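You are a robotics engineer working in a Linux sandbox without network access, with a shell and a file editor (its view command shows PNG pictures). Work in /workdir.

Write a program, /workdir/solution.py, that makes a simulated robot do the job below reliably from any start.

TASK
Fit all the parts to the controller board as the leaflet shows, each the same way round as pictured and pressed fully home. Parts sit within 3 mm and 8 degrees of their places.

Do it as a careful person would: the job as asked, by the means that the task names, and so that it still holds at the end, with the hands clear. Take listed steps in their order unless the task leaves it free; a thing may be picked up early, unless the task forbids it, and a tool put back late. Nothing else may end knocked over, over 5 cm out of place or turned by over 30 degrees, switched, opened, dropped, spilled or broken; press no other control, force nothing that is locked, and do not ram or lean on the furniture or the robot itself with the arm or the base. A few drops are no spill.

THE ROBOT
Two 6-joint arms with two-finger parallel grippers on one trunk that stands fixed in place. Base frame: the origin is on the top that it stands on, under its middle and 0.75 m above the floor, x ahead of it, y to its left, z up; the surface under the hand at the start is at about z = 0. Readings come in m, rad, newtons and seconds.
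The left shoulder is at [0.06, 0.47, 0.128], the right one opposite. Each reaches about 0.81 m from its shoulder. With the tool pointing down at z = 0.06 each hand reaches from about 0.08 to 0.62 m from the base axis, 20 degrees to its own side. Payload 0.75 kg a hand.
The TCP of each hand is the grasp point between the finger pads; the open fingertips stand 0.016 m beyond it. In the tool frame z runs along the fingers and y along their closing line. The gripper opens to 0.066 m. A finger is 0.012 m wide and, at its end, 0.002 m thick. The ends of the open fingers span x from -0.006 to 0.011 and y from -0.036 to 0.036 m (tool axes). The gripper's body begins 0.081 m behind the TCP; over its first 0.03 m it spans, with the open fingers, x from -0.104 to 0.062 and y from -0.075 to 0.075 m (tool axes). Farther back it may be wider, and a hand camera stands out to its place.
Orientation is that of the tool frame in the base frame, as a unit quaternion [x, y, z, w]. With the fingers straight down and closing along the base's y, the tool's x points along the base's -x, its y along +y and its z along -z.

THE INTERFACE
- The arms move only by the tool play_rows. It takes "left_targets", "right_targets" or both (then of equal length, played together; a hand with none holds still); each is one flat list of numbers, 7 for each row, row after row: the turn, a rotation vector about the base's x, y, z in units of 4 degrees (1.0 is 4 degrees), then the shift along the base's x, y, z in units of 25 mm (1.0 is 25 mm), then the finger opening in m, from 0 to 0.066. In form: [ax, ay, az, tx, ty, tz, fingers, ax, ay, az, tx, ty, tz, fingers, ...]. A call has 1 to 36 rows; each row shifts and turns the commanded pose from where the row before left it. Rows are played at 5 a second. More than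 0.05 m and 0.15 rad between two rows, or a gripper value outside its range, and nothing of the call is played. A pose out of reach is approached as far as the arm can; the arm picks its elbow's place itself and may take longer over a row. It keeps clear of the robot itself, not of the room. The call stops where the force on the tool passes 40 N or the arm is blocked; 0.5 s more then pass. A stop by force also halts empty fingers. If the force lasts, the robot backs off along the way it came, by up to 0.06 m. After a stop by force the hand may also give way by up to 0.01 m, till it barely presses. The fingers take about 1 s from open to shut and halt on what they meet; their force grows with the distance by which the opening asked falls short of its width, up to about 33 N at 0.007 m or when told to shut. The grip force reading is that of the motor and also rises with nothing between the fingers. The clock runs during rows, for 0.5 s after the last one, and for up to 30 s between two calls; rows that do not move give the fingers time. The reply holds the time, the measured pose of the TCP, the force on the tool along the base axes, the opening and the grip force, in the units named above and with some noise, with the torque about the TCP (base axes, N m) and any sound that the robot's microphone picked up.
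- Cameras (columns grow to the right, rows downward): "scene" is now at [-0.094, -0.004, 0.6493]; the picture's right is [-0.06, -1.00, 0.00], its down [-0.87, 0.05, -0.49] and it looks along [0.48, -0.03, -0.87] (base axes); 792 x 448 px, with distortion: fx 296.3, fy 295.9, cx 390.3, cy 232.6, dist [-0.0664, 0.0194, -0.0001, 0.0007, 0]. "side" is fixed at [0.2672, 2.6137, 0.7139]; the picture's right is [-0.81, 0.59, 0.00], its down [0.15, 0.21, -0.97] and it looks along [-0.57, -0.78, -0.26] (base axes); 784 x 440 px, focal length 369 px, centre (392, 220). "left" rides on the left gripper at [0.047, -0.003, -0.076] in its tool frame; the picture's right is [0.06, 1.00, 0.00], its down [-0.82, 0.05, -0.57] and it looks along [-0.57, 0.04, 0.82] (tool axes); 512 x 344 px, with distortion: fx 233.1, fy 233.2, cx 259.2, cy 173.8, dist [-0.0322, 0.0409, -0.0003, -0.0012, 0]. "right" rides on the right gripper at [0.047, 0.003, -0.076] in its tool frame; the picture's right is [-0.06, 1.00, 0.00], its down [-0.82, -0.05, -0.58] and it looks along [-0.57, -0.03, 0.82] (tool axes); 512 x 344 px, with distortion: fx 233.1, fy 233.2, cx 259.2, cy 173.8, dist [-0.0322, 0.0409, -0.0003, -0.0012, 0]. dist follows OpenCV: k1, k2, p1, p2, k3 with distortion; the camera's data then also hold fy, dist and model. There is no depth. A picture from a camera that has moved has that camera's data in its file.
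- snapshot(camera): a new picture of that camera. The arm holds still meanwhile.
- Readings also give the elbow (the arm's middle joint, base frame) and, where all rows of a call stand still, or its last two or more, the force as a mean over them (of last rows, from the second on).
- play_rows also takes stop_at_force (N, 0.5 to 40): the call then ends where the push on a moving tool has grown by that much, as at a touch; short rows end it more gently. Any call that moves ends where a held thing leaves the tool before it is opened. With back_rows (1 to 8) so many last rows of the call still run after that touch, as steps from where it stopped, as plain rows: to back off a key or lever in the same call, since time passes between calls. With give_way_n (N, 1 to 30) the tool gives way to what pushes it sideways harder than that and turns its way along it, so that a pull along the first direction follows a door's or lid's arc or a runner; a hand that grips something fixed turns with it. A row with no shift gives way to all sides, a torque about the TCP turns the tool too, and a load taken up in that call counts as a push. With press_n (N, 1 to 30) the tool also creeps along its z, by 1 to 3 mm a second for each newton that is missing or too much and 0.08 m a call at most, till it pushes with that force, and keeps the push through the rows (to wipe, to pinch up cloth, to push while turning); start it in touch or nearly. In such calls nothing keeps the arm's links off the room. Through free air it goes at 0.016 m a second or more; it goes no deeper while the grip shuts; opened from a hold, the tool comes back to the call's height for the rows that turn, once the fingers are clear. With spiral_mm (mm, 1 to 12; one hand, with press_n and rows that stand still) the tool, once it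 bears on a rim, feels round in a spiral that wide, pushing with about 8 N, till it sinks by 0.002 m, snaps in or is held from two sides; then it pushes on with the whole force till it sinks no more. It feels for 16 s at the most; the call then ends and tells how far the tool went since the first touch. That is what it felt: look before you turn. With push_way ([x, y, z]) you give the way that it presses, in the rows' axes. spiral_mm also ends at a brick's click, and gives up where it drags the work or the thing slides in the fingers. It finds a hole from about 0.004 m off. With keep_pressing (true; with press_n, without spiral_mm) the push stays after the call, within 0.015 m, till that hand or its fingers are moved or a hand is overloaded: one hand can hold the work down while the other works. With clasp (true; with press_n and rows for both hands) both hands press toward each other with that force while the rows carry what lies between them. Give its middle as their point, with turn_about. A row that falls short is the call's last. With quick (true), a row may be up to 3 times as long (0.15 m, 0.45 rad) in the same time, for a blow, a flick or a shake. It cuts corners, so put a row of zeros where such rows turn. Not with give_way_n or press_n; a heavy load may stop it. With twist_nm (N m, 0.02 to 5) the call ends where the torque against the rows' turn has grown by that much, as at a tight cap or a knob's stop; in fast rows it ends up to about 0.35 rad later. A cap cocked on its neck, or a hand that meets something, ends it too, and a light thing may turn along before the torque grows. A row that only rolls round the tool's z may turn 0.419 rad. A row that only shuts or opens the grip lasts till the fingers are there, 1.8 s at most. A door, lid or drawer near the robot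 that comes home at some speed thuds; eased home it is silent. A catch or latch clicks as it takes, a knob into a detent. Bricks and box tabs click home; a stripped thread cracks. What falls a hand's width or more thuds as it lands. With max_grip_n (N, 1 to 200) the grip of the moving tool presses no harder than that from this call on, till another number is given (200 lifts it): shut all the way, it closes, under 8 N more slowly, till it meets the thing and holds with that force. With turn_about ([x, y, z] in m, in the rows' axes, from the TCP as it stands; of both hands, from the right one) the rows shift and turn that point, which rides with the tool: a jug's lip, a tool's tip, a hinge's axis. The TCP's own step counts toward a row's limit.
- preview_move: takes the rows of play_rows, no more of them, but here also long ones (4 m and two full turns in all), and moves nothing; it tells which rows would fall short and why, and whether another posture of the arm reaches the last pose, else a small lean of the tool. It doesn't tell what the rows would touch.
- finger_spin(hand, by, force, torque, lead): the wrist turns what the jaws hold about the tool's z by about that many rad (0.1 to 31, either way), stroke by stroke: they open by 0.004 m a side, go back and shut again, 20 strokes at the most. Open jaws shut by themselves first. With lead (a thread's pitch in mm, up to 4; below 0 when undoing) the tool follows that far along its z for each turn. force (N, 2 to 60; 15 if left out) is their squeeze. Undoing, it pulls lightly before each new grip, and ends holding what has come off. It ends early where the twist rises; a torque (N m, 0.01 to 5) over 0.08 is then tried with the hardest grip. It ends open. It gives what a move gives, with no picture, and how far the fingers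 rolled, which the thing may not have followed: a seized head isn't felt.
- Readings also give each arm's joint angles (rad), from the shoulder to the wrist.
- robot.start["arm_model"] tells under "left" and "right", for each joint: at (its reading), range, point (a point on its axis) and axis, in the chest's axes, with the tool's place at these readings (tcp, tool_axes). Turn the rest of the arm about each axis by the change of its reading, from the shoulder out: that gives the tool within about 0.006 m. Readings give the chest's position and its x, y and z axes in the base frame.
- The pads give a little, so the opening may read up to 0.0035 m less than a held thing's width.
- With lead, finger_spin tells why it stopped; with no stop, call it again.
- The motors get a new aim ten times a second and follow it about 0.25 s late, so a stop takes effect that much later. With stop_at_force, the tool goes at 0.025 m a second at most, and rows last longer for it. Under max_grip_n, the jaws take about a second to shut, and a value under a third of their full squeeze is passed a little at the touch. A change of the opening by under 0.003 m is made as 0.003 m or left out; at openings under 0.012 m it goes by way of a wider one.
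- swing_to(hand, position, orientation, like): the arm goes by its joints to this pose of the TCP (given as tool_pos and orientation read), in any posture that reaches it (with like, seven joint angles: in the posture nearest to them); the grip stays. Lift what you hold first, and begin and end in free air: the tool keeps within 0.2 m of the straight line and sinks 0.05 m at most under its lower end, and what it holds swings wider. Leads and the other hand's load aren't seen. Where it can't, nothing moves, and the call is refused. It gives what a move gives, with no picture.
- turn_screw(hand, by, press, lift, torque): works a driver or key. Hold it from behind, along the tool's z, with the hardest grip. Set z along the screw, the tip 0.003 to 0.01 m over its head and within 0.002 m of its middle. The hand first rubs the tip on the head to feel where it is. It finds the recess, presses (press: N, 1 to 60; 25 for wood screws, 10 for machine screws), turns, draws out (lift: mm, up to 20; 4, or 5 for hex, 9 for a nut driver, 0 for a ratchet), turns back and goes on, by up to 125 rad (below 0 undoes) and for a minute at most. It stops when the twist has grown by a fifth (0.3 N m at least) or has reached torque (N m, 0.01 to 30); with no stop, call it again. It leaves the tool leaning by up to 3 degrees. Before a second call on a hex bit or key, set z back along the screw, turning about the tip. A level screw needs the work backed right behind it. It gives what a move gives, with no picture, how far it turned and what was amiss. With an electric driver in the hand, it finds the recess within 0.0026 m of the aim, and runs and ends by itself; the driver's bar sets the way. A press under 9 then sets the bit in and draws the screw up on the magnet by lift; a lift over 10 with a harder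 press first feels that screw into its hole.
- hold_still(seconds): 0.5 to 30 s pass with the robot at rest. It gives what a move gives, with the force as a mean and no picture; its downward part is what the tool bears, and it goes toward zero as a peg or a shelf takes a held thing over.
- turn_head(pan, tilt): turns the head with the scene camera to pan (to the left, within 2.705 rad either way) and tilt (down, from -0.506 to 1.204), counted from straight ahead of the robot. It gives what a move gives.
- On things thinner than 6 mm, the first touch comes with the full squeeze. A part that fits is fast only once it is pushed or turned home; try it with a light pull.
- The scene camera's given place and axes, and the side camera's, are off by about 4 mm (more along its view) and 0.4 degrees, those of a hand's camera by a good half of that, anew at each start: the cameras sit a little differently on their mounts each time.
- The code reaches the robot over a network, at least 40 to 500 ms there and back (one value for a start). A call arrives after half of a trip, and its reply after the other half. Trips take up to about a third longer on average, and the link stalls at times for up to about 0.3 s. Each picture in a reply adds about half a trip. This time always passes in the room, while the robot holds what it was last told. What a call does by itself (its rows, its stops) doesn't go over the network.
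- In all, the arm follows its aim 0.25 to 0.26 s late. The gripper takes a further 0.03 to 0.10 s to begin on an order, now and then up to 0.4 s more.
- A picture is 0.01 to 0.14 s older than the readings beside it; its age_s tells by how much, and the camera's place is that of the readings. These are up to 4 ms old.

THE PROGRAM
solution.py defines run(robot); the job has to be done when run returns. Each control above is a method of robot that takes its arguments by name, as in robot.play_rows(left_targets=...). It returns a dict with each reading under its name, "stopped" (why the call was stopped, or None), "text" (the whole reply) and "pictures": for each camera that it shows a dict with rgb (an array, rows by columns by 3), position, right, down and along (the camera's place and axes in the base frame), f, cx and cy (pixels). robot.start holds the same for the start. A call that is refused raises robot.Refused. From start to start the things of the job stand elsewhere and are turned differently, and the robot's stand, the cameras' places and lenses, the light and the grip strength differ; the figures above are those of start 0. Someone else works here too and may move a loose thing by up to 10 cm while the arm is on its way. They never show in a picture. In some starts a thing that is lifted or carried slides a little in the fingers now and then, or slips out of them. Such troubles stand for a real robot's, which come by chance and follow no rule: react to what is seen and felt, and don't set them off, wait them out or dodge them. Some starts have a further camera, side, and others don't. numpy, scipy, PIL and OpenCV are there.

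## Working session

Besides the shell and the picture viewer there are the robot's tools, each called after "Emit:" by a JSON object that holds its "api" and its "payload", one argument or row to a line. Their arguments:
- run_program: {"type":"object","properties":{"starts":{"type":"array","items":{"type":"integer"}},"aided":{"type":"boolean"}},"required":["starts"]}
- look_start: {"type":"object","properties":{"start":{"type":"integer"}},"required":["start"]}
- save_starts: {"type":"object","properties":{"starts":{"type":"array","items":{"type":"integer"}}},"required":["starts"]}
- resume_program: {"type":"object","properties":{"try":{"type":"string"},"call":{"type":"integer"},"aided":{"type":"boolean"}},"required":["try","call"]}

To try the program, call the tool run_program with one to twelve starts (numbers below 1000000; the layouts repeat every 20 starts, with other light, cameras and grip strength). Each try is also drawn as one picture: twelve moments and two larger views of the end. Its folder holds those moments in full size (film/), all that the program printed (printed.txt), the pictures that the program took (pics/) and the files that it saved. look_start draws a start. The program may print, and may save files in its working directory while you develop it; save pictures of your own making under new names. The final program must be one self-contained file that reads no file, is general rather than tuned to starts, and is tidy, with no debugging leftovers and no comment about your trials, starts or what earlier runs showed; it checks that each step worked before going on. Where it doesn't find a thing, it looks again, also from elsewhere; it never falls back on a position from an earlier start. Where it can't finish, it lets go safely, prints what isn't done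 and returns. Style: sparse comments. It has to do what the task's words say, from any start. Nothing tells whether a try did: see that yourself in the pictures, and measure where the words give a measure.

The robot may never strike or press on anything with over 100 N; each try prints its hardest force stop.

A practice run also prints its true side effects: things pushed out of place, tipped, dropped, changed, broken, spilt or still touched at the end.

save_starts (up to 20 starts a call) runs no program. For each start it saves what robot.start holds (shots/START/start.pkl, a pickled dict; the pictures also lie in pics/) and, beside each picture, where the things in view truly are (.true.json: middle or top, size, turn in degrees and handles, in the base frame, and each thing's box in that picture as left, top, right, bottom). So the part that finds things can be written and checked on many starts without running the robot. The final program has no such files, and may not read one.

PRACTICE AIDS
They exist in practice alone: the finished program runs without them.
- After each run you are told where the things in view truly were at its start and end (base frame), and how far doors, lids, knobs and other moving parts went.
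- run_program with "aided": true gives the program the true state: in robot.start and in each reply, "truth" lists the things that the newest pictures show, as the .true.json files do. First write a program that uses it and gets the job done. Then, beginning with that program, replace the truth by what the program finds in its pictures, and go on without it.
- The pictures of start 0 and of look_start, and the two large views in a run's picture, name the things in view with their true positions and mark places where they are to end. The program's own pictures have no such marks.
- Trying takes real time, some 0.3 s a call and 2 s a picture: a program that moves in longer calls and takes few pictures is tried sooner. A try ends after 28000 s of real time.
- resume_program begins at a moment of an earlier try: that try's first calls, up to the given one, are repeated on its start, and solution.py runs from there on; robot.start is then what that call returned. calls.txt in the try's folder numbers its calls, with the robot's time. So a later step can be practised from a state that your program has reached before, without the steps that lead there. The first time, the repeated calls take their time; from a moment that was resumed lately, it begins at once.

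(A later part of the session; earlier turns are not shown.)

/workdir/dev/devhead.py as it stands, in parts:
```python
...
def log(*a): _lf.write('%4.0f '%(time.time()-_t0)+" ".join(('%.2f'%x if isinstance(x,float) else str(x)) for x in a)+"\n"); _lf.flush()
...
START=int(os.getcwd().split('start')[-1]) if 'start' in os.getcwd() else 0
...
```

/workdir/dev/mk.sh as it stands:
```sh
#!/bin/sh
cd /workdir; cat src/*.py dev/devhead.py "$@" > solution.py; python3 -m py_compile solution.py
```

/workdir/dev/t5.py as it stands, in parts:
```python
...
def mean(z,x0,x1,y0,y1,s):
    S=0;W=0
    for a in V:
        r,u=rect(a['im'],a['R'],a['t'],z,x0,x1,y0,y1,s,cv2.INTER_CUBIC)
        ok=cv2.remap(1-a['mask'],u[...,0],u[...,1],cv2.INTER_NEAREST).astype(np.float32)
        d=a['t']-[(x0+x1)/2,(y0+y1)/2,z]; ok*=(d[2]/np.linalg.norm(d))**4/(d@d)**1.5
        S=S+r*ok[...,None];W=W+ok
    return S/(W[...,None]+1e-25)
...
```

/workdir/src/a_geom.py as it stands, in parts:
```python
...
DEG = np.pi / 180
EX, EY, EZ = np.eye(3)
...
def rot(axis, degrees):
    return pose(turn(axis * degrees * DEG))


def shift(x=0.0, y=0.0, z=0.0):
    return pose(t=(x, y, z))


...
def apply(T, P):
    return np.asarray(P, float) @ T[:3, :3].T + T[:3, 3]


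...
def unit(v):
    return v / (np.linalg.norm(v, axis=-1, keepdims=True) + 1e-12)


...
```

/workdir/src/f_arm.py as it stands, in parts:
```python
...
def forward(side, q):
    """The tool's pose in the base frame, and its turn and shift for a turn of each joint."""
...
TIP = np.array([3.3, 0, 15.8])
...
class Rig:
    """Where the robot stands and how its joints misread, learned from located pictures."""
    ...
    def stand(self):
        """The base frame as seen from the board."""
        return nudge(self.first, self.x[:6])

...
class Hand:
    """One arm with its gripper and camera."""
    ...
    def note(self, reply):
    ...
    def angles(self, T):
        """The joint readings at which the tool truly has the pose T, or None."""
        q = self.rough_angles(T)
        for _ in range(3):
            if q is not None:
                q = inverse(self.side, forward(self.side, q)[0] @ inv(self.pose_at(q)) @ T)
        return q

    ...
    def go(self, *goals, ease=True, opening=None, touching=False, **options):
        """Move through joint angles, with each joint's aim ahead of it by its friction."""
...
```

View /workdir/v/a.png

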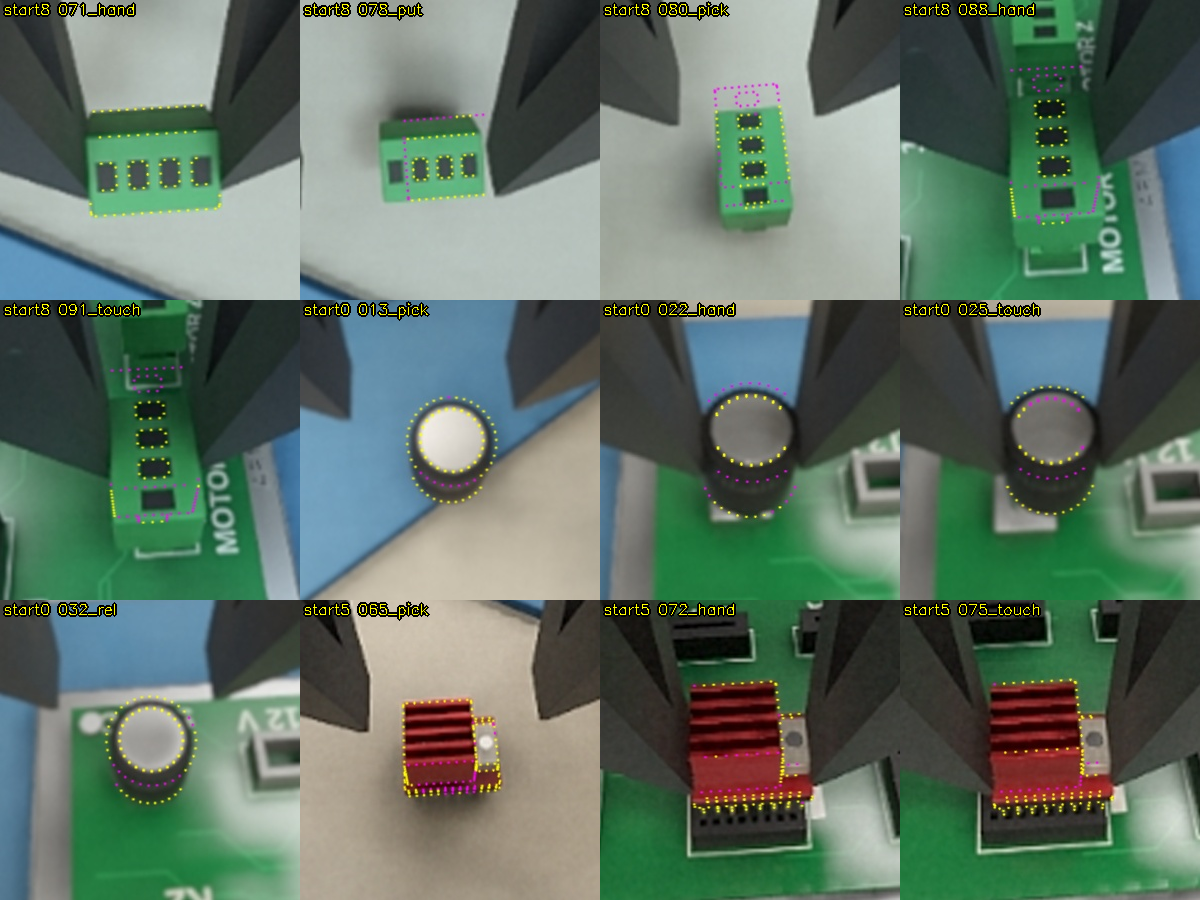

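```bash
cd /workdir && cat > dev/exp_n.py <<'EOF'
def main(robot):
    np.set_printoptions(precision=1,suppress=True,linewidth=200)
    rig=Rig(); h=Hand(robot,rig,'right')
    h.go(h.angles(rig.stand@shift(330,-50,110)@rot(EY,180)))
    u=unit(np.array([270,420,0.])); M=np.array([u,np.cross(EZ,u),EZ])
    def rows(L,**k):
        r=robot.play_rows(right_targets=np.ravel([[0,0,0,*(np.array(d)@M/25),.066] for d in L]).tolist(),**k); h.note(r)
        return np.r_[M@forward('right',h.q)[0][:3,3],h.q*1000]
    P0=rows([[0,0,0]])
    def series(name,L,n=11,**k):
        P=np.array([rows(L,**k) for i in range(n+1)])[1:]-P0
        log('%-8s'%name,'mean',P.mean(0),'sd',P.std(0).round(2).tolist(),'\n    q0',P[:,3],'\n    q2',P[:,5])
    Z=[0,0,0]; d=np.array([1,1,0.]); B=[-3*d,-3*d,Z]
    series('A',B+[3*d,2*d,d,Z])
    series('B',B+[3*d,2*d]+[d/16]*16)
    series('C',B+[3*d,2*d,d]+[Z]*12)
    series('D',B+[3*d,2*d,d]+[.01*d,-.01*d]*6)
    series('E',B+[d/2]*12)
    series('F',B+[3*d,2*d,d,Z],stop_at_force=35)
    series('G',[-6*d,6*d])
EOF
dev/mk.sh dev/exp_n.py
```

```text
(no output)
```

Emit:
{"api": "run_program", "payload": {
  "starts": [5,18],
  "aided": true
}}

```text
start 5: the program ran to its end; ended at 272 s after 86 calls; force stops 0; side effects: none; picture: runs/024_start5/film.png
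truly, at the start (base frame, m): processor module middle [0.309, -0.203, 0.014], turned -10.0 degrees; driver module middle [0.419, -0.112, 0.014], turned -68.0 degrees; driver module middle [0.334, 0.059, 0.014], turned -135.0 degrees; driver module middle [0.351, 0.24, 0.012], turned 42.0 degrees; plug-in relay middle [0.303, -0.322, 0.014], turned 30.0 degrees; plug-in relay middle [0.32, -0.262, 0.014], turned 45.0 degrees; blade fuse middle [0.379, 0.249, 0.002], turned -168.0 degrees; blade fuse middle [0.298, 0.259, 0.002], turned 103.0 degrees; terminal plug middle [0.396, -0.375, 0.007], turned 142.0 degrees; terminal plug middle [0.348, -0.332, 0.013], turned 167.0 degrees; terminal plug middle [0.418, -0.235, 0.013], turned -101.0 degrees; power plug middle [0.342, -0.397, 0.006], turned 161.0 degrees; controller board middle [0.325, -0.07, 0.023], turned -90.0 degrees; controller kit board middle [0.325, -0.07, 0.008], turned -90.0 degrees; controller leaflet middle [0.617, -0.066, 0.133], turned -89.0 degrees; test lead middle [0.372, 0.438, 0.009]
truly, at the end (base frame, m): processor module middle [0.309, -0.203, 0.014], turned -10.0 degrees; driver module middle [0.419, -0.112, 0.014], turned -68.0 degrees; driver module middle [0.334, 0.059, 0.014], turned -135.0 degrees; driver module middle [0.351, 0.24, 0.012], turned 42.0 degrees; blade fuse middle [0.379, 0.249, 0.002], turned -168.0 degrees; blade fuse middle [0.298, 0.259, 0.002], turned 103.0 degrees; controller board middle [0.325, -0.07, 0.023], turned -90.0 degrees; controller kit board middle [0.325, -0.07, 0.008], turned -90.0 degrees; controller leaflet middle [0.617, -0.066, 0.133], turned -89.0 degrees; turntable kit board middle [0.365, -0.07, -0.207], turned -90.0 degrees; test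 lead middle [0.372, 0.438, 0.009]; test lead middle [0.288, 0.437, 0.009]; pancake stepper middle [0.29, 0.236, -0.191], turned -90.0 degrees; double gear middle [0.377, 0.225, -0.201], turned -90.0 degrees; test lead middle [0.456, 0.438, 0.009]; test lead middle [0.204, 0.437, 0.009]

start 18: the program ran to its end; ended at 272 s after 86 calls; force stops 0; side effects: none; picture: runs/024_start18/film.png
truly, at the start (base frame, m): processor module middle [0.379, 0.294, 0.014], turned 174.0 degrees; driver module middle [0.333, 0.2, 0.022], turned -90.0 degrees; driver module middle [0.406, 0.38, 0.012], turned -148.0 degrees; driver module middle [0.321, 0.234, 0.014], turned -10.0 degrees; plug-in relay middle [0.353, -0.097, 0.014], turned 140.0 degrees; plug-in relay middle [0.412, -0.179, 0.014], turned -43.0 degrees; blade fuse middle [0.348, 0.161, 0.008], turned 138.0 degrees; blade fuse middle [0.417, 0.177, 0.008], turned 41.0 degrees; terminal plug middle [0.415, 0.018, 0.013], turned 93.0 degrees; terminal plug middle [0.397, -0.256, 0.013], turned -163.0 degrees; terminal plug middle [0.308, -0.247, 0.013], turned -77.0 degrees; power plug middle [0.295, -0.294, 0.006], turned 2.0 degrees; speed knob middle [0.227, -0.138, 0.014], turned -154.0 degrees; controller board middle [0.325, 0.03, 0.023], turned -90.0 degrees; controller kit board middle [0.325, 0.03, 0.008], turned -90.0 degrees; controller leaflet middle [0.581, 0.087, 0.133], turned -86.0 degrees
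truly, at the end (base frame, m): processor module middle [0.379, 0.294, 0.014], turned 174.0 degrees; driver module middle [0.333, 0.2, 0.022], turned -90.0 degrees; driver module middle [0.406, 0.38, 0.012], turned -148.0 degrees; driver module middle [0.321, 0.234, 0.014], turned -10.0 degrees; plug-in relay middle [0.353, -0.097, 0.014], turned 140.0 degrees; plug-in relay middle [0.412, -0.179, 0.014], turned -43.0 degrees; blade fuse middle [0.348, 0.161, 0.008], turned 138.0 degrees; blade fuse middle [0.417, 0.177, 0.008], turned 41.0 degrees; terminal plug middle [0.415, 0.018, 0.013], turned 93.0 degrees; terminal plug middle [0.397, -0.256, 0.013], turned -163.0 degrees; controller board middle [0.325, 0.03, 0.023], turned -90.0 degrees; controller kit board middle [0.325, 0.03, 0.008], turned -90.0 degrees; controller leaflet middle [0.581, 0.087, 0.133], turned -86.0 degrees; test lead middle [0.288, 0.537, 0.009]; test lead middle [0.372, 0.537, 0.009]; test lead middle [0.204, 0.537, 0.009]
```

```bash
cd /workdir && cat runs/024_start5/log.txt runs/024_start18/log.txt | cut -c1-220
```

```text
  19 A        mean [ 2.2 -0.7 -1.5 -1.9  8.3 -9.1  1.2 -0.7 -2.5] sd [0.62, 0.5, 0.87, 0.89, 1.21, 3.37, 0.45, 1.42, 1.25] 
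    q0 [-2.7 -3.3 -2.2 -0.5 -0.9 -2.  -2.8 -0.9 -1.5 -2.6 -1.1] 
    q2 [ -5.3 -12.7 -12.3  -3.8  -7.1  -9.2 -10.2  -7.2  -8.6 -16.   -7.2]
  47 B        mean [  5.8  -0.8  -0.6  -2.4  20.8 -33.3   1.7  10.1  -2.8] sd [1.25, 0.46, 0.47, 0.92, 4.89, 8.59, 0.24, 3.9, 0.8] 
    q0 [-1.5 -0.6 -2.1 -1.7 -2.2 -3.1 -2.3 -3.1 -2.6 -2.8 -4.2] 
    q2 [-17.  -23.5 -26.6 -32.  -33.5 -33.9 -30.  -38.8 -39.5 -43.8 -48. ]
  76 C        mean [  8.3  -1.   -2.3  -2.8  33.6 -49.5   2.1  15.8  -4. ] sd [0.44, 0.5, 0.76, 0.99, 1.29, 2.64, 0.23, 1.76, 1.15] 
    q0 [-2.9 -2.3 -3.1 -3.9 -3.  -3.4 -4.6 -2.1 -0.7 -2.4 -2.2] 
    q2 [-45.6 -47.3 -47.3 -49.8 -48.6 -50.9 -52.5 -55.7 -49.5 -48.5 -48.4]
 102 D        mean [  9.3  -0.3  -2.4  -1.5  38.1 -56.6   2.3  19.4  -2.4] sd [0.55, 0.34, 0.86, 0.66, 0.93, 3.92, 0.27, 2.18, 0.56] 
    q0 [-2.7 -2.1 -0.7 -1.1 -2.1 -1.1 -2.  -1.3 -0.6 -1.1 -2. ] 
    q2 [-55.3 -57.4 -54.7 -51.2 -50.6 -52.4 -59.7 -61.  -59.8 -58.  -63. ]
 125 E        mean [  8.5   3.7  -2.8   6.4  36.4 -52.5   2.3  18.1   6.3] sd [0.61, 1.8, 0.72, 3.55, 1.73, 3.85, 0.13, 1.91, 3.36] 
    q0 [ 0.6  3.1  3.6  2.8  5.5  7.2  7.6  7.7  8.5 11.6 12.5] 
    q2 [-57.7 -56.5 -55.8 -48.9 -55.2 -54.  -55.8 -49.6 -48.8 -50.  -45.7]
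 140 F        mean [  8.2   7.7  -1.8  14.5  33.  -50.    1.8  16.9  13. ] sd [0.72, 0.57, 1.3, 1.2, 0.34, 4.55, 0.36, 2.14, 1.16] 
    q0 [12.7 13.8 14.5 15.1 14.8 13.6 15.  13.4 16.3 13.7 16.9] 
    q2 [-54.9 -43.5 -43.2 -47.5 -52.7 -43.6 -50.1 -55.3 -52.3 -52.7 -54.4]
 146 G        mean [  8.4   7.6  -2.7  14.4  35.4 -51.    1.6  16.9  13.5] sd [0.87, 0.53, 2.3, 1.03, 1.21, 6.16, 0.29, 3.86, 1.27] 
    q0 [13.1 14.  13.7 13.7 14.7 15.7 16.6 14.8 14.8 13.2 13.8] 
    q2 [-54.8 -57.3 -57.5 -60.8 -51.2 -48.5 -45.5 -38.  -46.7 -50.3 -50.5]
 146 END calls 86 t 271.60
  20 A        mean [ 0.2 -3.9 -0.6 -7.6  0.8  0.7 -0.7 -2.2 -6.6] sd [0.8, 0.61, 1.18, 1.35, 1.26, 5.51, 0.46, 3.16, 1.72] 
    q0 [ -7.5  -7.9 -10.1  -8.1  -9.5  -7.3  -7.4  -7.5  -7.4  -7.   -4.6] 
    q2 [ 9.6  1.6 -2.3  3.2 -2.   4.6  4.6  7.3 -4.3 -9.1 -5.3]
  47 B        mean [  3.5  -4.    0.3  -7.5  11.5 -20.7  -1.4   6.9  -5.7] sd [1.32, 0.39, 0.44, 0.79, 4.77, 8.21, 0.12, 3.17, 0.9] 
    q0 [-5.9 -7.3 -7.4 -7.1 -7.7 -7.  -8.4 -9.2 -7.3 -8.  -7.6] 
    q2 [ -5.5 -14.3 -13.9 -11.9 -20.4 -23.4 -22.9 -23.8 -26.4 -32.3 -33.2]
  78 C        mean [  6.4  -4.2  -0.7  -7.9  23.8 -38.2  -1.4  12.8  -7. ] sd [0.41, 0.46, 1.05, 0.96, 1.37, 3.14, 0.18, 2.33, 1.46] 
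    q0 [-8.4 -7.5 -6.5 -6.4 -8.8 -8.9 -8.  -9.2 -8.6 -7.  -7.6] 
    q2 [-38.7 -40.2 -31.7 -40.5 -39.3 -33.1 -42.5 -37.3 -39.5 -40.8 -36.9]
 104 D        mean [  7.7  -3.8  -1.4  -7.   29.7 -45.9  -1.6  15.1  -6. ] sd [0.57, 0.58, 1.15, 1.14, 0.47, 3.91, 0.25, 2.41, 1.47] 
    q0 [-8.5 -6.8 -7.7 -7.7 -7.2 -5.8 -6.6 -6.2 -8.9 -4.7 -7.2] 
    q2 [-51.1 -42.2 -40.6 -45.7 -51.  -43.9 -39.  -46.1 -46.8 -49.2 -49.2]
 128 E        mean [  6.7   0.6  -1.3   1.8  26.8 -41.1  -1.5  14.3   3.9] sd [0.74, 2.0, 1.05, 3.96, 1.42, 4.61, 0.26, 2.36, 3.96] 
    q0 [-4.5 -2.  -4.   0.9 -0.8  3.1  2.2  5.4  5.8  6.7  6.5] 
    q2 [-45.5 -48.3 -40.2 -47.  -43.8 -37.7 -42.3 -40.4 -32.9 -35.2 -39.3]
 141 F        mean [  6.2   4.5  -1.3   9.5  24.3 -37.1  -1.5  12.3  10.9] sd [0.46, 0.43, 0.79, 0.83, 0.31, 2.44, 0.19, 0.98, 0.96] 
    q0 [ 8.9  9.   9.4 10.3 10.7  9.8  9.9  7.8  8.7 10.5  9.2] 
    q2 [-39.  -33.2 -34.9 -35.2 -36.8 -39.7 -36.4 -35.4 -37.  -38.9 -42. ]
 149 G        mean [  5.9   4.3  -2.3   9.2  25.1 -34.9  -1.4  10.7  10.9] sd [0.83, 0.47, 1.62, 0.9, 0.54, 5.11, 0.16, 2.55, 1.11] 
    q0 [ 8.   9.   8.3  8.6  7.7  9.6  9.3  9.3 10.2 10.8  9.8] 
    q2 [-31.4 -33.  -39.1 -36.1 -40.6 -42.  -40.8 -35.4 -28.6 -26.5 -30. ]
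 149 END calls 86 t 272.30
```

```bash
cd /workdir && cat > dev/exp_n.py <<'EOF'
def main(robot):
    np.set_printoptions(precision=2,suppress=True,linewidth=200)
    rig=Rig(); h=Hand(robot,rig,'right'); Y={5:40,18:-60}[START]
    h.go(h.angles(rig.stand@shift(165,Y,55)@rot(EY,180)),opening=0)
    u=unit(np.array([105,470.+Y,0.])); M=np.array([u,np.cross(EZ,u),EZ])
    def rows(L,W=(0,0,0),**k):
        r=robot.play_rows(right_targets=np.ravel([[*(np.array(W)/1000/DEG/4),*((np.array(d)@M).round(1)/25),0] for d in L]).tolist(),**k); h.note(r)
        return np.r_[M@apply(forward('right',h.q)[0],TIP),h.q*1000]
    Z=[0,0,0]
    for w in(.74,.14,1.25):
        a=rows([Z],(0,0,-20)); a=rows([Z]*2,(0,0,10))
        b=rows([Z]*36,(0,0,w)); c=rows([Z]*36,(0,0,w)); log('roll',w*36,(b-a)[8]-(b-a)[3],(c-b)[8]-(c-b)[3]); rows([Z],(0,0,-72*w))
    P0=rows([Z]*2,press_n=4); log('touch',P0,h.force)
    def series(name,L,n=10,**k):
        P=np.array([np.r_[rows(L)-P0,rows([Z],press_n=4,**k)-P0,h.force[2],robot.t] for i in range(n+1)])[1:]
        log(name,'F',P[:,-2].round(0),'dt',float(np.diff(P[:,-1]).mean()))
        for lab,Q in(('  hover',P[:,:9]),('  land ',P[:,9:18])): log(lab,'mean',Q.mean(0),'sd',Q.std(0),'\n     r',Q[:,0],'\n     t',Q[:,1])
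    series('up20',[[0,0,10],[0,0,10]])
    series('up14 exc',[[0,0,10],[0,-3,10],[0,3,0],[0,0,-6]])
    series('slant',[[0,0,10],[0,-5,10]],push_way=list(unit(np.array([0,.25,-1])@M)))
    series('up40',[[0,0,20],[0,0,20]])
EOF
dev/mk.sh dev/exp_n.py
```

```text
(no output)
```

Emit:
{"api": "run_program", "payload": {
  "starts": [5,18],
  "aided": true
}}

```text
start 5: the program ran to its end; ended at 140 s after 105 calls; force stops 0; side effects: none; picture: runs/025_start5/film.png
truly, at the start (base frame, m): processor module middle [0.309, -0.203, 0.014], turned -10.0 degrees; driver module middle [0.419, -0.112, 0.014], turned -68.0 degrees; driver module middle [0.334, 0.059, 0.014], turned -135.0 degrees; driver module middle [0.351, 0.24, 0.012], turned 42.0 degrees; plug-in relay middle [0.303, -0.322, 0.014], turned 30.0 degrees; plug-in relay middle [0.32, -0.262, 0.014], turned 45.0 degrees; blade fuse middle [0.379, 0.249, 0.002], turned -168.0 degrees; blade fuse middle [0.298, 0.259, 0.002], turned 103.0 degrees; terminal plug middle [0.396, -0.375, 0.007], turned 142.0 degrees; terminal plug middle [0.348, -0.332, 0.013], turned 167.0 degrees; terminal plug middle [0.418, -0.235, 0.013], turned -101.0 degrees; power plug middle [0.342, -0.397, 0.006], turned 161.0 degrees; controller board middle [0.325, -0.07, 0.023], turned -90.0 degrees; controller kit board middle [0.325, -0.07, 0.008], turned -90.0 degrees; controller leaflet middle [0.617, -0.066, 0.133], turned -89.0 degrees; test lead middle [0.372, 0.438, 0.009]
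truly, at the end (base frame, m): processor module middle [0.309, -0.203, 0.014], turned -10.0 degrees; driver module middle [0.419, -0.112, 0.014], turned -68.0 degrees; driver module middle [0.334, 0.059, 0.014], turned -135.0 degrees; driver module middle [0.351, 0.24, 0.012], turned 42.0 degrees; plug-in relay middle [0.303, -0.322, 0.014], turned 30.0 degrees; blade fuse middle [0.379, 0.249, 0.002], turned -168.0 degrees; blade fuse middle [0.298, 0.259, 0.002], turned 103.0 degrees; terminal plug middle [0.396, -0.375, 0.007], turned 142.0 degrees; terminal plug middle [0.348, -0.332, 0.013], turned 167.0 degrees; power plug middle [0.342, -0.397, 0.006], turned 161.0 degrees; speed knob middle [0.224, -0.201, 0.014], turned -40.0 degrees; controller board middle [0.325, -0.07, 0.023], turned -90.0 degrees; controller kit board middle [0.325, -0.07, 0.008], turned -90.0 degrees; controller leaflet middle [0.617, -0.066, 0.133], turned -89.0 degrees; test lead middle [0.372, 0.438, 0.009]; test lead middle [0.288, 0.437, 0.009]

start 18: the program ran to its end; ended at 145 s after 105 calls; force stops 0; side effects: none; picture: runs/025_start18/film.png
truly, at the start (base frame, m): processor module middle [0.379, 0.294, 0.014], turned 174.0 degrees; driver module middle [0.333, 0.2, 0.022], turned -90.0 degrees; driver module middle [0.406, 0.38, 0.012], turned -148.0 degrees; driver module middle [0.321, 0.234, 0.014], turned -10.0 degrees; plug-in relay middle [0.353, -0.097, 0.014], turned 140.0 degrees; plug-in relay middle [0.412, -0.179, 0.014], turned -43.0 degrees; blade fuse middle [0.348, 0.161, 0.008], turned 138.0 degrees; blade fuse middle [0.417, 0.177, 0.008], turned 41.0 degrees; terminal plug middle [0.415, 0.018, 0.013], turned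 93.0 degrees; terminal plug middle [0.397, -0.256, 0.013], turned -163.0 degrees; terminal plug middle [0.308, -0.247, 0.013], turned -77.0 degrees; power plug middle [0.295, -0.294, 0.006], turned 2.0 degrees; speed knob middle [0.227, -0.138, 0.014], turned -154.0 degrees; controller board middle [0.325, 0.03, 0.023], turned -90.0 degrees; controller kit board middle [0.325, 0.03, 0.008], turned -90.0 degrees; controller leaflet middle [0.581, 0.087, 0.133], turned -86.0 degrees
truly, at the end (base frame, m): processor module middle [0.379, 0.294, 0.014], turned 174.0 degrees; driver module middle [0.333, 0.2, 0.022], turned -90.0 degrees; driver module middle [0.406, 0.38, 0.012], turned -148.0 degrees; driver module middle [0.321, 0.234, 0.014], turned -10.0 degrees; plug-in relay middle [0.353, -0.097, 0.014], turned 140.0 degrees; plug-in relay middle [0.412, -0.179, 0.014], turned -43.0 degrees; blade fuse middle [0.348, 0.161, 0.008], turned 138.0 degrees; blade fuse middle [0.417, 0.177, 0.008], turned 41.0 degrees; terminal plug middle [0.308, -0.247, 0.013], turned -77.0 degrees; power plug middle [0.295, -0.294, 0.006], turned 2.0 degrees; speed knob middle [0.227, -0.138, 0.014], turned -154.0 degrees; controller board middle [0.325, 0.03, 0.023], turned -90.0 degrees; controller kit board middle [0.325, 0.03, 0.008], turned -90.0 degrees; controller leaflet middle [0.581, 0.087, 0.133], turned -86.0 degrees; test lead middle [0.288, 0.537, 0.009]; test lead middle [0.372, 0.537, 0.009]
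```

```bash
cd /workdir && cat runs/025_start5/log.txt runs/025_start18/log.txt | grep -v "call " | cut -c1-220; grep "call " runs/025_start5/log.txt | head -5
```

```text
  15 roll 26.64 -25.97 -28.08
  27 roll 5.04 -9.64 0.19
  42 roll 45.00 -49.35 -43.39
  44 touch [  71.87 -148.61   28.71 1371.18  671.94 1174.12   -0.38 1301.31 1374.36] [ 9.  -2.1  0.8]
  60 up20 F [-5. -2. -2. -1.  0.  3.  4. -1.  3. -2.] dt 1.93
  60   hover mean [  -0.77    0.26  108.54    0.37   14.41 -396.27    0.32  401.25   -0.13] sd [  2.39   0.68  56.63   1.28  71.17 299.1    0.33 226.64   0.5 ] 
     r [-2.8  -2.66 -3.15 -2.78 -2.49 -1.23 -0.16  0.95  3.76  2.83] 
     t [ 0.13  0.33  0.5   0.52  0.72  0.82  0.92  0.68 -0.99 -1.07]
  60   land  mean [  -0.28    0.23  106.13    0.34   15.07 -388.57    0.3   396.56    0.01] sd [  2.97   0.72  52.98   1.42  73.98 285.92   0.32 219.76   0.19] 
     r [-2.79 -2.19 -3.22 -2.64 -2.46 -0.96  0.28  1.1   5.07  5.03] 
     t [ 0.14  0.22  0.57  0.52  0.74  0.89  0.89  0.61 -1.17 -1.1 ]
  76 up14 exc F [-0.  2. -2. -3.  0.  3. -0.  2. -2. -0.] dt 1.72
  76   hover mean [  -4.28   -1.17  196.35   -2.4   139.16 -934.49    0.4   800.24   -1.2 ] sd [ 2.76  0.1   4.84  0.22 11.13 10.4   0.11 10.93  0.74] 
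     r [-0.14 -0.75 -1.96 -2.39 -3.72 -5.4  -6.55 -6.54 -8.86 -6.47] 
     t [-1.13 -1.21 -1.21 -1.17 -1.14 -0.93 -1.32 -1.28 -1.21 -1.11]
  76   land  mean [  -2.93   -1.18  189.74   -2.45  141.29 -913.41    0.5   787.9    -0.57] sd [ 2.1   0.08  3.39  0.17 17.07 31.88  0.17 14.71  0.67] 
     r [-0.09 -0.9  -0.39 -1.63 -2.27 -3.27 -3.79 -5.47 -5.33 -6.12] 
     t [-1.04 -1.22 -1.15 -1.28 -1.1  -1.19 -1.28 -1.13 -1.14 -1.26]
  92 slant F [0. 0. 2. 2. 1. 2. 2. 2. 1. 0.] dt 1.76
  92   hover mean [ -14.12    0.22  215.19    0.26  108.21 -946.17    0.72  833.76    1.67] sd [ 2.78  1.24  6.46  2.36  5.35 16.6   0.68 14.98  2.9 ] 
     r [ -9.18  -9.72 -12.47 -13.63 -14.14 -14.64 -16.41 -16.87 -17.11 -17.03] 
     t [-1.2  -1.22 -1.05 -0.67 -0.35  0.3   1.13  1.27  1.55  2.44]
  92   land  mean [ -13.58    0.5   212.78    0.72  110.62 -941.66    1.    830.94    2.51] sd [ 3.16  1.34  8.53  2.62  5.55 33.34  0.83 23.19  2.59] 
     r [ -8.99  -8.72  -9.81 -12.99 -13.66 -14.73 -16.61 -16.76 -17.07 -16.4 ] 
     t [-1.17 -1.12 -0.96 -0.42  0.18  0.92  1.21  1.59  1.96  2.84]
 108 up40 F [-2. -1. -2. -3. -3. -4. -4. -4. -4. -3.] dt 1.72
 108   hover mean [ -21.45    3.26  222.52    5.93  102.59 -963.76    2.01  869.08    8.04] sd [2.16 0.21 2.75 0.42 4.31 3.25 0.12 8.1  0.32] 
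     r [-17.58 -19.01 -20.35 -20.74 -20.83 -21.29 -22.27 -23.51 -23.83 -25.09] 
     t [2.96 2.85 3.14 3.27 3.26 3.5  3.26 3.39 3.45 3.47]
 108   land  mean [ -21.54    3.31  222.91    6.02  102.56 -965.29    2.05  869.85    8.13] sd [2.17 0.21 2.39 0.4  4.1  3.42 0.18 8.38 0.25] 
     r [-17.71 -19.07 -20.29 -20.78 -20.88 -21.53 -22.53 -23.57 -23.92 -25.13] 
     t [2.98 2.94 3.14 3.26 3.52 3.39 3.4  3.37 3.51 3.55]
 108 END calls 105 t 139.50
  16 roll 26.64 -23.47 -31.69
  29 roll 5.04 -0.01 -1.20
  43 roll 45.00 -45.03 -38.82
  45 touch [ -18.59 -171.3    41.75 1322.86  325.51 1715.65   -4.94 1086.94 1328.32] [-5.5  1.7  3.1]
  61 up20 F [-6. -3. -5. -4. -3. -1. -1. -0. -0. -2.] dt 1.96
  61   hover mean [  -1.58    0.75  108.92    2.23  -82.64 -256.73   -0.43  360.74    0.47] sd [  0.97   0.45  54.71   1.05  26.51 151.17   0.16 169.24   0.61] 
     r [-2.49 -2.46 -3.31 -1.93 -1.81 -0.18 -0.85 -1.57 -0.81 -0.36] 
     t [0.04 0.32 0.57 0.43 0.73 0.66 0.93 0.84 1.24 1.71]
  61   land  mean [  -1.54    0.76  109.48    2.29  -83.16 -257.9    -0.47  361.89    0.63] sd [  0.99   0.53  54.65   1.22  26.19 151.52   0.23 169.02   0.72] 
     r [-2.46 -2.48 -3.18 -1.91 -1.96 -0.17 -0.96 -1.56 -0.48 -0.21] 
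     t [0.07 0.3  0.51 0.43 0.71 0.66 0.91 0.84 1.12 2.09]
  81 up14 exc F [ 6.  7.  8.  9. 12. 13. 11. -4.  8. 12.] dt 2.10
  81   hover mean [    3.01     1.91   270.71     5.29    36.69 -1001.9     -1.89   966.59    -1.08] sd [  1.08   0.54  25.39   1.34  70.36 207.53   0.64 133.29   2.02] 
     r [1.73 1.51 2.95 3.02 3.84 5.65 2.85 2.72 3.08 2.77] 
     t [2.46 2.37 2.33 2.51 2.57 1.27 1.43 1.33 1.47 1.4 ]
  81   land  mean [   3.52    1.85  267.2     5.22   36.34 -987.91   -2.06  959.24   -0.83] sd [  1.09   0.54  25.22   1.44  70.42 206.22   0.5  134.89   2.15] 
     r [2.15 2.1  3.44 3.43 4.26 6.02 3.64 2.81 4.24 3.1 ] 
     t [2.35 2.14 2.44 2.53 2.48 1.21 1.39 1.35 1.33 1.32]
  96 slant F [-0. 15. 10. 15. 14. 15. 15. 14. 13. 15.] dt 1.76
  96   hover mean [    1.17     2.56   302.97     6.71    98.15 -1224.92    -2.03  1100.28     1.44] sd [1.62 1.11 4.03 2.72 7.44 8.06 0.6  0.5  3.89] 
     r [ 2.84  3.24  2.59  2.36  1.71  1.92 -0.6  -1.01 -0.59 -0.76] 
     t [1.51 1.55 1.61 1.69 1.66 2.23 3.27 3.43 4.29 4.39]
  96   land  mean [    0.96     2.72   299.05     6.57    97.45 -1207.69    -0.79  1097.85     1.98] sd [1.51 1.22 2.89 2.93 7.6  7.87 0.7  3.73 3.83] 
     r [ 2.81  2.65  2.43  2.28  1.03  1.07  0.54 -0.99 -1.08 -1.16] 
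     t [1.51 1.68 1.58 1.72 1.67 2.85 3.3  3.5  4.39 4.97]
 113 up40 F [14. 12. 10. 14. 12. 10. 11. 14. 16. 15.] dt 1.79
 113   hover mean [   -4.65     6.13   314.35    16.59    72.75 -1227.84    -4.89  1101.24     6.28] sd [0.94 0.12 3.76 0.47 4.72 8.63 0.38 0.89 0.38] 
     r [-3.01 -3.46 -4.02 -4.6  -4.8  -4.82 -4.85 -4.97 -5.49 -6.5 ] 
     t [5.93 5.96 6.02 6.15 6.08 6.19 6.27 6.25 6.19 6.3 ]
 113   land  mean [   -4.68     6.14   311.68    16.53    72.8  -1217.04    -4.71  1100.16     6.62] sd [1.05 0.22 2.7  0.57 5.09 4.63 0.49 1.89 0.26] 
     r [-2.34 -3.53 -4.16 -4.67 -4.85 -5.21 -4.9  -5.32 -5.81 -6.03] 
     t [5.9  5.97 6.02 5.97 5.86 6.2  6.33 6.26 6.34 6.59]
 113 END calls 105 t 145.00
  59       call 38 play_rows  right hand out of reach, approached as far as the arm can: row 1 (row 1: the arm is stretched; short by 0.006 m and 0.0 rad)
  60       call 40 play_rows  right hand out of reach, approached as far as the arm can: row 1 (row 1: the arm is stretched; short by 0.006 m and 0.0 rad)
  61       call 42 play_rows  right hand out of reach, approached as far as the arm can: row 1 (row 1: the arm is stretched; short by 0.004 m and 0.0 rad)
  62       call 44 play_rows  right hand out of reach, approached as far as the arm can: row 1 (row 1: the arm is stretched; short by 0.007 m and 0.0 rad)
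  64       call 46 play_rows  right hand out of reach, approached as far as the arm can: row 1 (row 1: the arm is stretched; short by 0.006 m and 0.0 rad)
```

```bash
cd /workdir && cat > dev/exp_n.py <<'EOF'
def main(robot):
    np.set_printoptions(precision=2,suppress=True,linewidth=200)
    rig=Rig(); h=Hand(robot,rig,'right'); Y={5:40,18:-60}[START]
    h.go(h.angles(rig.stand@shift(165,Y,55)@rot(EY,180)),opening=0)
    u=unit(np.array([105,470.+Y,0.])); M=np.array([u,np.cross(EZ,u),EZ])
    def rows(L,W=None,**k):
        W=W or [(0,0,0)]*len(L)
        r=robot.play_rows(right_targets=np.ravel([[*(np.array(w)@M/1000/DEG/4),*((np.array(d)@M).round(1)/25),0] for d,w in zip(L,W)]).tolist(),**k); h.note(r)
        return np.r_[M@apply(forward('right',h.q)[0],TIP),h.q*1000]
    Z=[0,0,0]; P0=rows([Z])
    def turns(name,W,n=10):
        P=np.array([rows([Z]*len(W),W)-P0 for i in range(n+1)])[1:]; log(name,'sd',P.std(0),'\n   q3',P[:,6],'\n   q5',P[:,8])
    turns('roll',[(-20,0,-20),(10,0,10),(10,0,10)])
    turns('roll slow',[(-20,0,-20),(14,0,14)]+[(.5,0,.5)]*12)
    P0=rows([Z]*20,press_n=4); log('touch',P0,h.force)
    def series(name,L,n=10,N=12,**k):
        P=np.array([np.r_[rows(L)-P0,rows([Z]*N,press_n=4,**k)-P0,h.force[2],robot.t] for i in range(n+1)])[1:]
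        log(name,'F',P[:,-2].round(0),'dt',float(np.diff(P[:,-1]).mean()))
        for lab,Q in(('  hover',P[:,:9]),('  land ',P[:,9:18])): log(lab,'mean',Q.mean(0),'sd',Q.std(0),'\n     r',Q[:,0],'\n     t',Q[:,1])
    series('up20',[[0,0,10],[0,0,10]])
    series('up14 exc',[[0,0,10],[0,-3,10],[0,3,0],[0,0,-6]])
    series('slant',[[0,0,10],[0,-5,10]],push_way=list(unit(np.array([0,.25,-1])@M)))
EOF
dev/mk.sh dev/exp_n.py
```

```text
(no output)
```

Emit:
{"api": "run_program", "payload": {
  "starts": [5,18],
  "aided": true
}}

```text
start 5: the program ran to its end; ended at 203 s after 91 calls; force stops 0; side effects: none; picture: runs/026_start5/film.png
truly, at the start (base frame, m): processor module middle [0.309, -0.203, 0.014], turned -10.0 degrees; driver module middle [0.419, -0.112, 0.014], turned -68.0 degrees; driver module middle [0.334, 0.059, 0.014], turned -135.0 degrees; driver module middle [0.351, 0.24, 0.012], turned 42.0 degrees; plug-in relay middle [0.303, -0.322, 0.014], turned 30.0 degrees; plug-in relay middle [0.32, -0.262, 0.014], turned 45.0 degrees; blade fuse middle [0.379, 0.249, 0.002], turned -168.0 degrees; blade fuse middle [0.298, 0.259, 0.002], turned 103.0 degrees; terminal plug middle [0.396, -0.375, 0.007], turned 142.0 degrees; terminal plug middle [0.348, -0.332, 0.013], turned 167.0 degrees; terminal plug middle [0.418, -0.235, 0.013], turned -101.0 degrees; power plug middle [0.342, -0.397, 0.006], turned 161.0 degrees; controller board middle [0.325, -0.07, 0.023], turned -90.0 degrees; controller kit board middle [0.325, -0.07, 0.008], turned -90.0 degrees; controller leaflet middle [0.617, -0.066, 0.133], turned -89.0 degrees; test lead middle [0.372, 0.438, 0.009]
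truly, at the end (base frame, m): driver module middle [0.419, -0.112, 0.014], turned -68.0 degrees; driver module middle [0.334, 0.059, 0.014], turned -135.0 degrees; driver module middle [0.351, 0.24, 0.012], turned 42.0 degrees; blade fuse middle [0.379, 0.249, 0.002], turned -168.0 degrees; blade fuse middle [0.298, 0.259, 0.002], turned 103.0 degrees; controller kit board middle [0.325, -0.07, 0.008], turned -90.0 degrees; controller board middle [0.325, -0.07, 0.023], turned -90.0 degrees; pancake stepper middle [0.29, 0.236, -0.191], turned -90.0 degrees; turntable kit board middle [0.365, -0.07, -0.207], turned -90.0 degrees; controller leaflet middle [0.617, -0.066, 0.133], turned -89.0 degrees; double gear middle [0.377, 0.225, -0.201], turned -90.0 degrees; brown mailer left inner wall middle [0.34, 0.227, -0.27], turned to 0.0 degrees (shut 90.0, open 0.0); test lead middle [0.204, 0.437, 0.009]; test lead middle [0.372, 0.438, 0.009]; test lead middle [0.288, 0.437, 0.009]; test lead middle [0.456, 0.438, 0.009]
truly, parts that move: brown mailer left inner wall turns from 90 (shut) to 0 (open) degrees: 0 at the start, 0 to 0 on the way, 0 at the end

start 18: the program ran to its end; ended at 203 s after 91 calls; force stops 0; side effects: none; picture: runs/026_start18/film.png
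truly, at the start (base frame, m): processor module middle [0.379, 0.294, 0.014], turned 174.0 degrees; driver module middle [0.333, 0.2, 0.022], turned -90.0 degrees; driver module middle [0.406, 0.38, 0.012], turned -148.0 degrees; driver module middle [0.321, 0.234, 0.014], turned -10.0 degrees; plug-in relay middle [0.353, -0.097, 0.014], turned 140.0 degrees; plug-in relay middle [0.412, -0.179, 0.014], turned -43.0 degrees; blade fuse middle [0.348, 0.161, 0.008], turned 138.0 degrees; blade fuse middle [0.417, 0.177, 0.008], turned 41.0 degrees; terminal plug middle [0.415, 0.018, 0.013], turned 93.0 degrees; terminal plug middle [0.397, -0.256, 0.013], turned -163.0 degrees; terminal plug middle [0.308, -0.247, 0.013], turned -77.0 degrees; power plug middle [0.295, -0.294, 0.006], turned 2.0 degrees; speed knob middle [0.227, -0.138, 0.014], turned -154.0 degrees; controller board middle [0.325, 0.03, 0.023], turned -90.0 degrees; controller kit board middle [0.325, 0.03, 0.008], turned -90.0 degrees; controller leaflet middle [0.581, 0.087, 0.133], turned -86.0 degrees
truly, at the end (base frame, m): processor module middle [0.379, 0.294, 0.014], turned 174.0 degrees; driver module middle [0.333, 0.2, 0.022], turned -90.0 degrees; driver module middle [0.406, 0.38, 0.012], turned -148.0 degrees; driver module middle [0.321, 0.234, 0.014], turned -10.0 degrees; plug-in relay middle [0.353, -0.097, 0.014], turned 140.0 degrees; plug-in relay middle [0.412, -0.179, 0.014], turned -43.0 degrees; blade fuse middle [0.348, 0.161, 0.008], turned 138.0 degrees; blade fuse middle [0.417, 0.177, 0.008], turned 41.0 degrees; terminal plug middle [0.308, -0.247, 0.013], turned -77.0 degrees; controller board middle [0.325, 0.03, 0.023], turned -90.0 degrees; controller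 kit board middle [0.325, 0.03, 0.008], turned -90.0 degrees; controller leaflet middle [0.581, 0.087, 0.133], turned -86.0 degrees; test lead middle [0.288, 0.537, 0.009]; test lead middle [0.372, 0.537, 0.009]; test lead middle [0.204, 0.537, 0.009]
```

```bash
cd /workdir && cat runs/026_start5/log.txt runs/026_start18/log.txt | grep -v "call " | cut -c1-220; grep "call " runs/026_start5/log.txt | head -5
```

```text
  13 roll sd [0.56 0.35 0.87 0.71 0.53 2.52 1.86 2.87 2.73] 
   q3 [-5.46 -2.26 -5.72 -7.63 -5.6  -3.93 -7.9  -5.34 -2.62 -7.29] 
   q5 [1.5  1.62 5.12 6.61 2.97 6.82 9.69 8.23 6.54 8.45]
  42 roll slow sd [0.22 0.47 0.41 1.54 0.55 2.21 2.83 2.74 4.86] 
   q3 [-5.39 -2.52 -0.58 -4.16  1.17  0.17  2.93  4.37 -0.29 -0.31] 
   q5 [ 4.66  2.99  4.65  7.06 -3.91  6.67 -5.45 -7.24  1.87  3.05]
  46 touch [  74.3  -148.05   -2.58 1371.44  705.41 1222.65    1.62 1202.68 1375.52] [-0.6  0.6  5.9]
  83 up20 F [6. 8. 7. 6. 7. 6. 5. 8. 6. 6.] dt 4.12
  83   hover mean [ -1.93   1.64   3.48   0.58  11.92 -34.17   6.58  52.07  -4.01] sd [0.77 0.67 1.09 1.32 4.58 6.3  0.15 3.98 0.85] 
     r [-2.98 -2.59 -3.21 -2.26 -0.98 -1.4  -1.38 -0.86 -1.85 -1.84] 
     t [0.47 0.38 1.19 1.76 1.98 1.99 2.19 2.19 2.11 2.2 ]
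  83   land  mean [  3.49   1.64  -0.03   0.48  12.98 -23.91   6.8   11.25  -4.01] sd [0.89 0.68 0.09 1.33 3.09 5.88 0.3  3.56 0.94] 
     r [1.88 3.08 2.65 2.91 4.37 4.41 4.3  4.69 2.91 3.68] 
     t [0.41 0.33 1.28 2.07 2.15 1.97 2.04 2.11 2.11 1.93]
 122 up14 exc F [8. 7. 6. 6. 5. 6. 8. 7. 6. 8.] dt 4.53
 122   hover mean [ -0.63   3.36   2.81   3.83  12.85 -33.62   6.65  44.59  -0.7 ] sd [0.55 0.67 0.74 1.31 2.22 3.03 0.41 1.85 1.62] 
     r [-1.15 -0.45 -0.98 -0.67  0.23 -1.36  0.43 -0.49 -0.86 -0.98] 
     t [2.11 3.12 3.14 3.01 3.27 3.18 3.28 3.51 4.45 4.55]
 122   land  mean [  3.33   3.26   0.01   3.72  13.19 -24.42   6.38  12.56  -0.53] sd [1.01 0.66 0.09 1.37 2.23 4.24 0.6  2.65 1.57] 
     r [1.55 1.9  3.61 3.82 4.74 4.66 2.82 3.17 4.   3.04] 
     t [2.   3.06 2.99 3.1  3.12 2.96 3.27 3.35 4.22 4.54]
 158 slant F [8. 6. 8. 8. 6. 7. 9. 7. 7. 6.] dt 4.12
 158   hover mean [ -2.31   3.82   3.63   5.17  10.43 -31.95   5.53  51.36   1.08] sd [1.23 0.62 1.41 1.2  3.43 6.34 0.22 3.01 1.49] 
     r [-0.01 -1.22 -1.82 -3.87 -4.13 -2.93 -3.27 -1.4  -2.72 -1.73] 
     t [2.86 4.44 2.94 3.42 3.43 3.65 4.15 4.2  4.35 4.78]
 158   land  mean [  2.8    5.36  -0.04   8.08  10.94 -20.11   5.42   9.91   5.31] sd [1.12 0.69 0.09 1.36 3.37 6.27 0.25 3.23 1.26] 
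     r [5.02 3.88 2.8  0.87 1.58 2.34 2.   3.17 3.12 3.22] 
     t [4.77 5.17 4.3  4.52 5.07 5.5  5.71 5.74 6.43 6.35]
 158 END calls 91 t 202.90
  12 roll sd [0.12 0.59 0.45 1.31 1.34 0.5  2.77 0.82 4.04] 
   q3 [-0.53 -1.8   4.87  1.19 -0.76  6.2   2.93 -0.59 -1.63 -1.93] 
   q5 [ -4.28  -2.17 -11.27  -7.03  -0.74  -7.24  -4.13   1.83  -0.23   1.69]
  42 roll slow sd [0.27 0.52 0.26 1.04 2.19 2.76 2.59 3.54 3.9 ] 
   q3 [ 2.86  6.17  4.76  5.8   5.64  6.35  7.93  5.96  6.35 13.36] 
   q5 [ -5.23  -5.15  -5.18 -10.76  -5.19  -9.14  -7.24 -12.43  -3.47 -16.4 ]
  46 touch [ -16.06 -169.96    7.41 1321.02  380.17 1759.75    6.61  974.24 1312.38] [-1.1  0.6  4. ]
  80 up20 F [ 7. 11. 12. 13.  8. 15.  7. 16.  9. 13.] dt 4.16
  80   hover mean [ -0.76   0.73  -4.69   1.44  24.4  -22.46   0.51  28.9    2.8 ] sd [2.22 0.41 2.53 0.96 9.63 9.19 0.21 5.8  1.27] 
     r [-5.58 -3.74 -1.71 -0.54 -0.28 -0.26  1.13  0.02  1.68  1.65] 
     t [0.17 0.13 0.23 0.47 0.83 0.92 1.06 1.27 1.11 1.07]
  80   land  mean [  6.37   0.63  -8.5    1.31  31.88 -19.71   0.38 -13.43   3.05] sd [ 2.25  0.38  0.09  0.84  6.32 10.4   0.15  4.18  1.35] 
     r [1.16 3.84 5.19 6.7  6.72 7.85 7.24 7.53 8.77 8.74] 
     t [-0.02  0.27  0.01  0.74  0.65  0.74  1.04  0.83  1.03  1.02]
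 117 up14 exc F [4. 5. 7. 4. 7. 5. 7. 5. 6. 5.] dt 4.54
 117   hover mean [  6.75   1.29  -2.66   2.07  37.28 -52.16   1.95  38.42   3.36] sd [1.57 0.48 0.67 1.16 3.8  7.25 0.17 3.69 1.85] 
     r [4.58 5.58 5.28 6.01 7.59 5.44 7.08 7.43 9.09 9.44] 
     t [1.04 1.   1.59 1.57 1.81 1.83 1.73 0.24 1.   1.07]
 117   land  mean [ 11.91   1.19  -8.49   2.31  47.25 -45.9    0.97  -2.27   3.68] sd [1.69 0.47 0.08 1.25 4.86 8.27 0.7  3.77 1.87] 
     r [ 9.96 10.7  10.86 11.57 11.24 10.52 11.27 13.24 14.89 14.83] 
     t [0.84 1.36 1.49 1.66 1.4  1.52 1.72 0.16 0.75 1.01]
 151 slant F [ 6. 12.  7. 12.  7. 12.  5. 12.  6. 12.] dt 4.14
 151   hover mean [  8.97   0.02  -4.69  -0.41  51.97 -69.13   0.82  49.02  -0.81] sd [0.44 0.97 1.8  2.38 3.46 2.53 0.51 4.14 2.59] 
     r [9.11 9.18 9.12 9.71 9.37 9.13 8.47 8.25 8.38 8.95] 
     t [-0.93 -1.14 -0.63 -0.92  1.03 -0.53  1.78  0.29  1.15  0.1 ]
 151   land  mean [ 15.25   1.51  -8.51   3.17  57.06 -62.63   0.52   5.57   4.58] sd [0.44 1.06 0.07 2.45 1.18 2.18 0.18 1.14 2.52] 
     r [15.71 15.5  15.59 16.12 15.03 15.03 14.68 14.71 15.18 14.95] 
     t [-0.4   0.81  0.38  0.3   2.05  2.01  2.43  2.63  2.46  2.39]
 151 END calls 91 t 203.00
```

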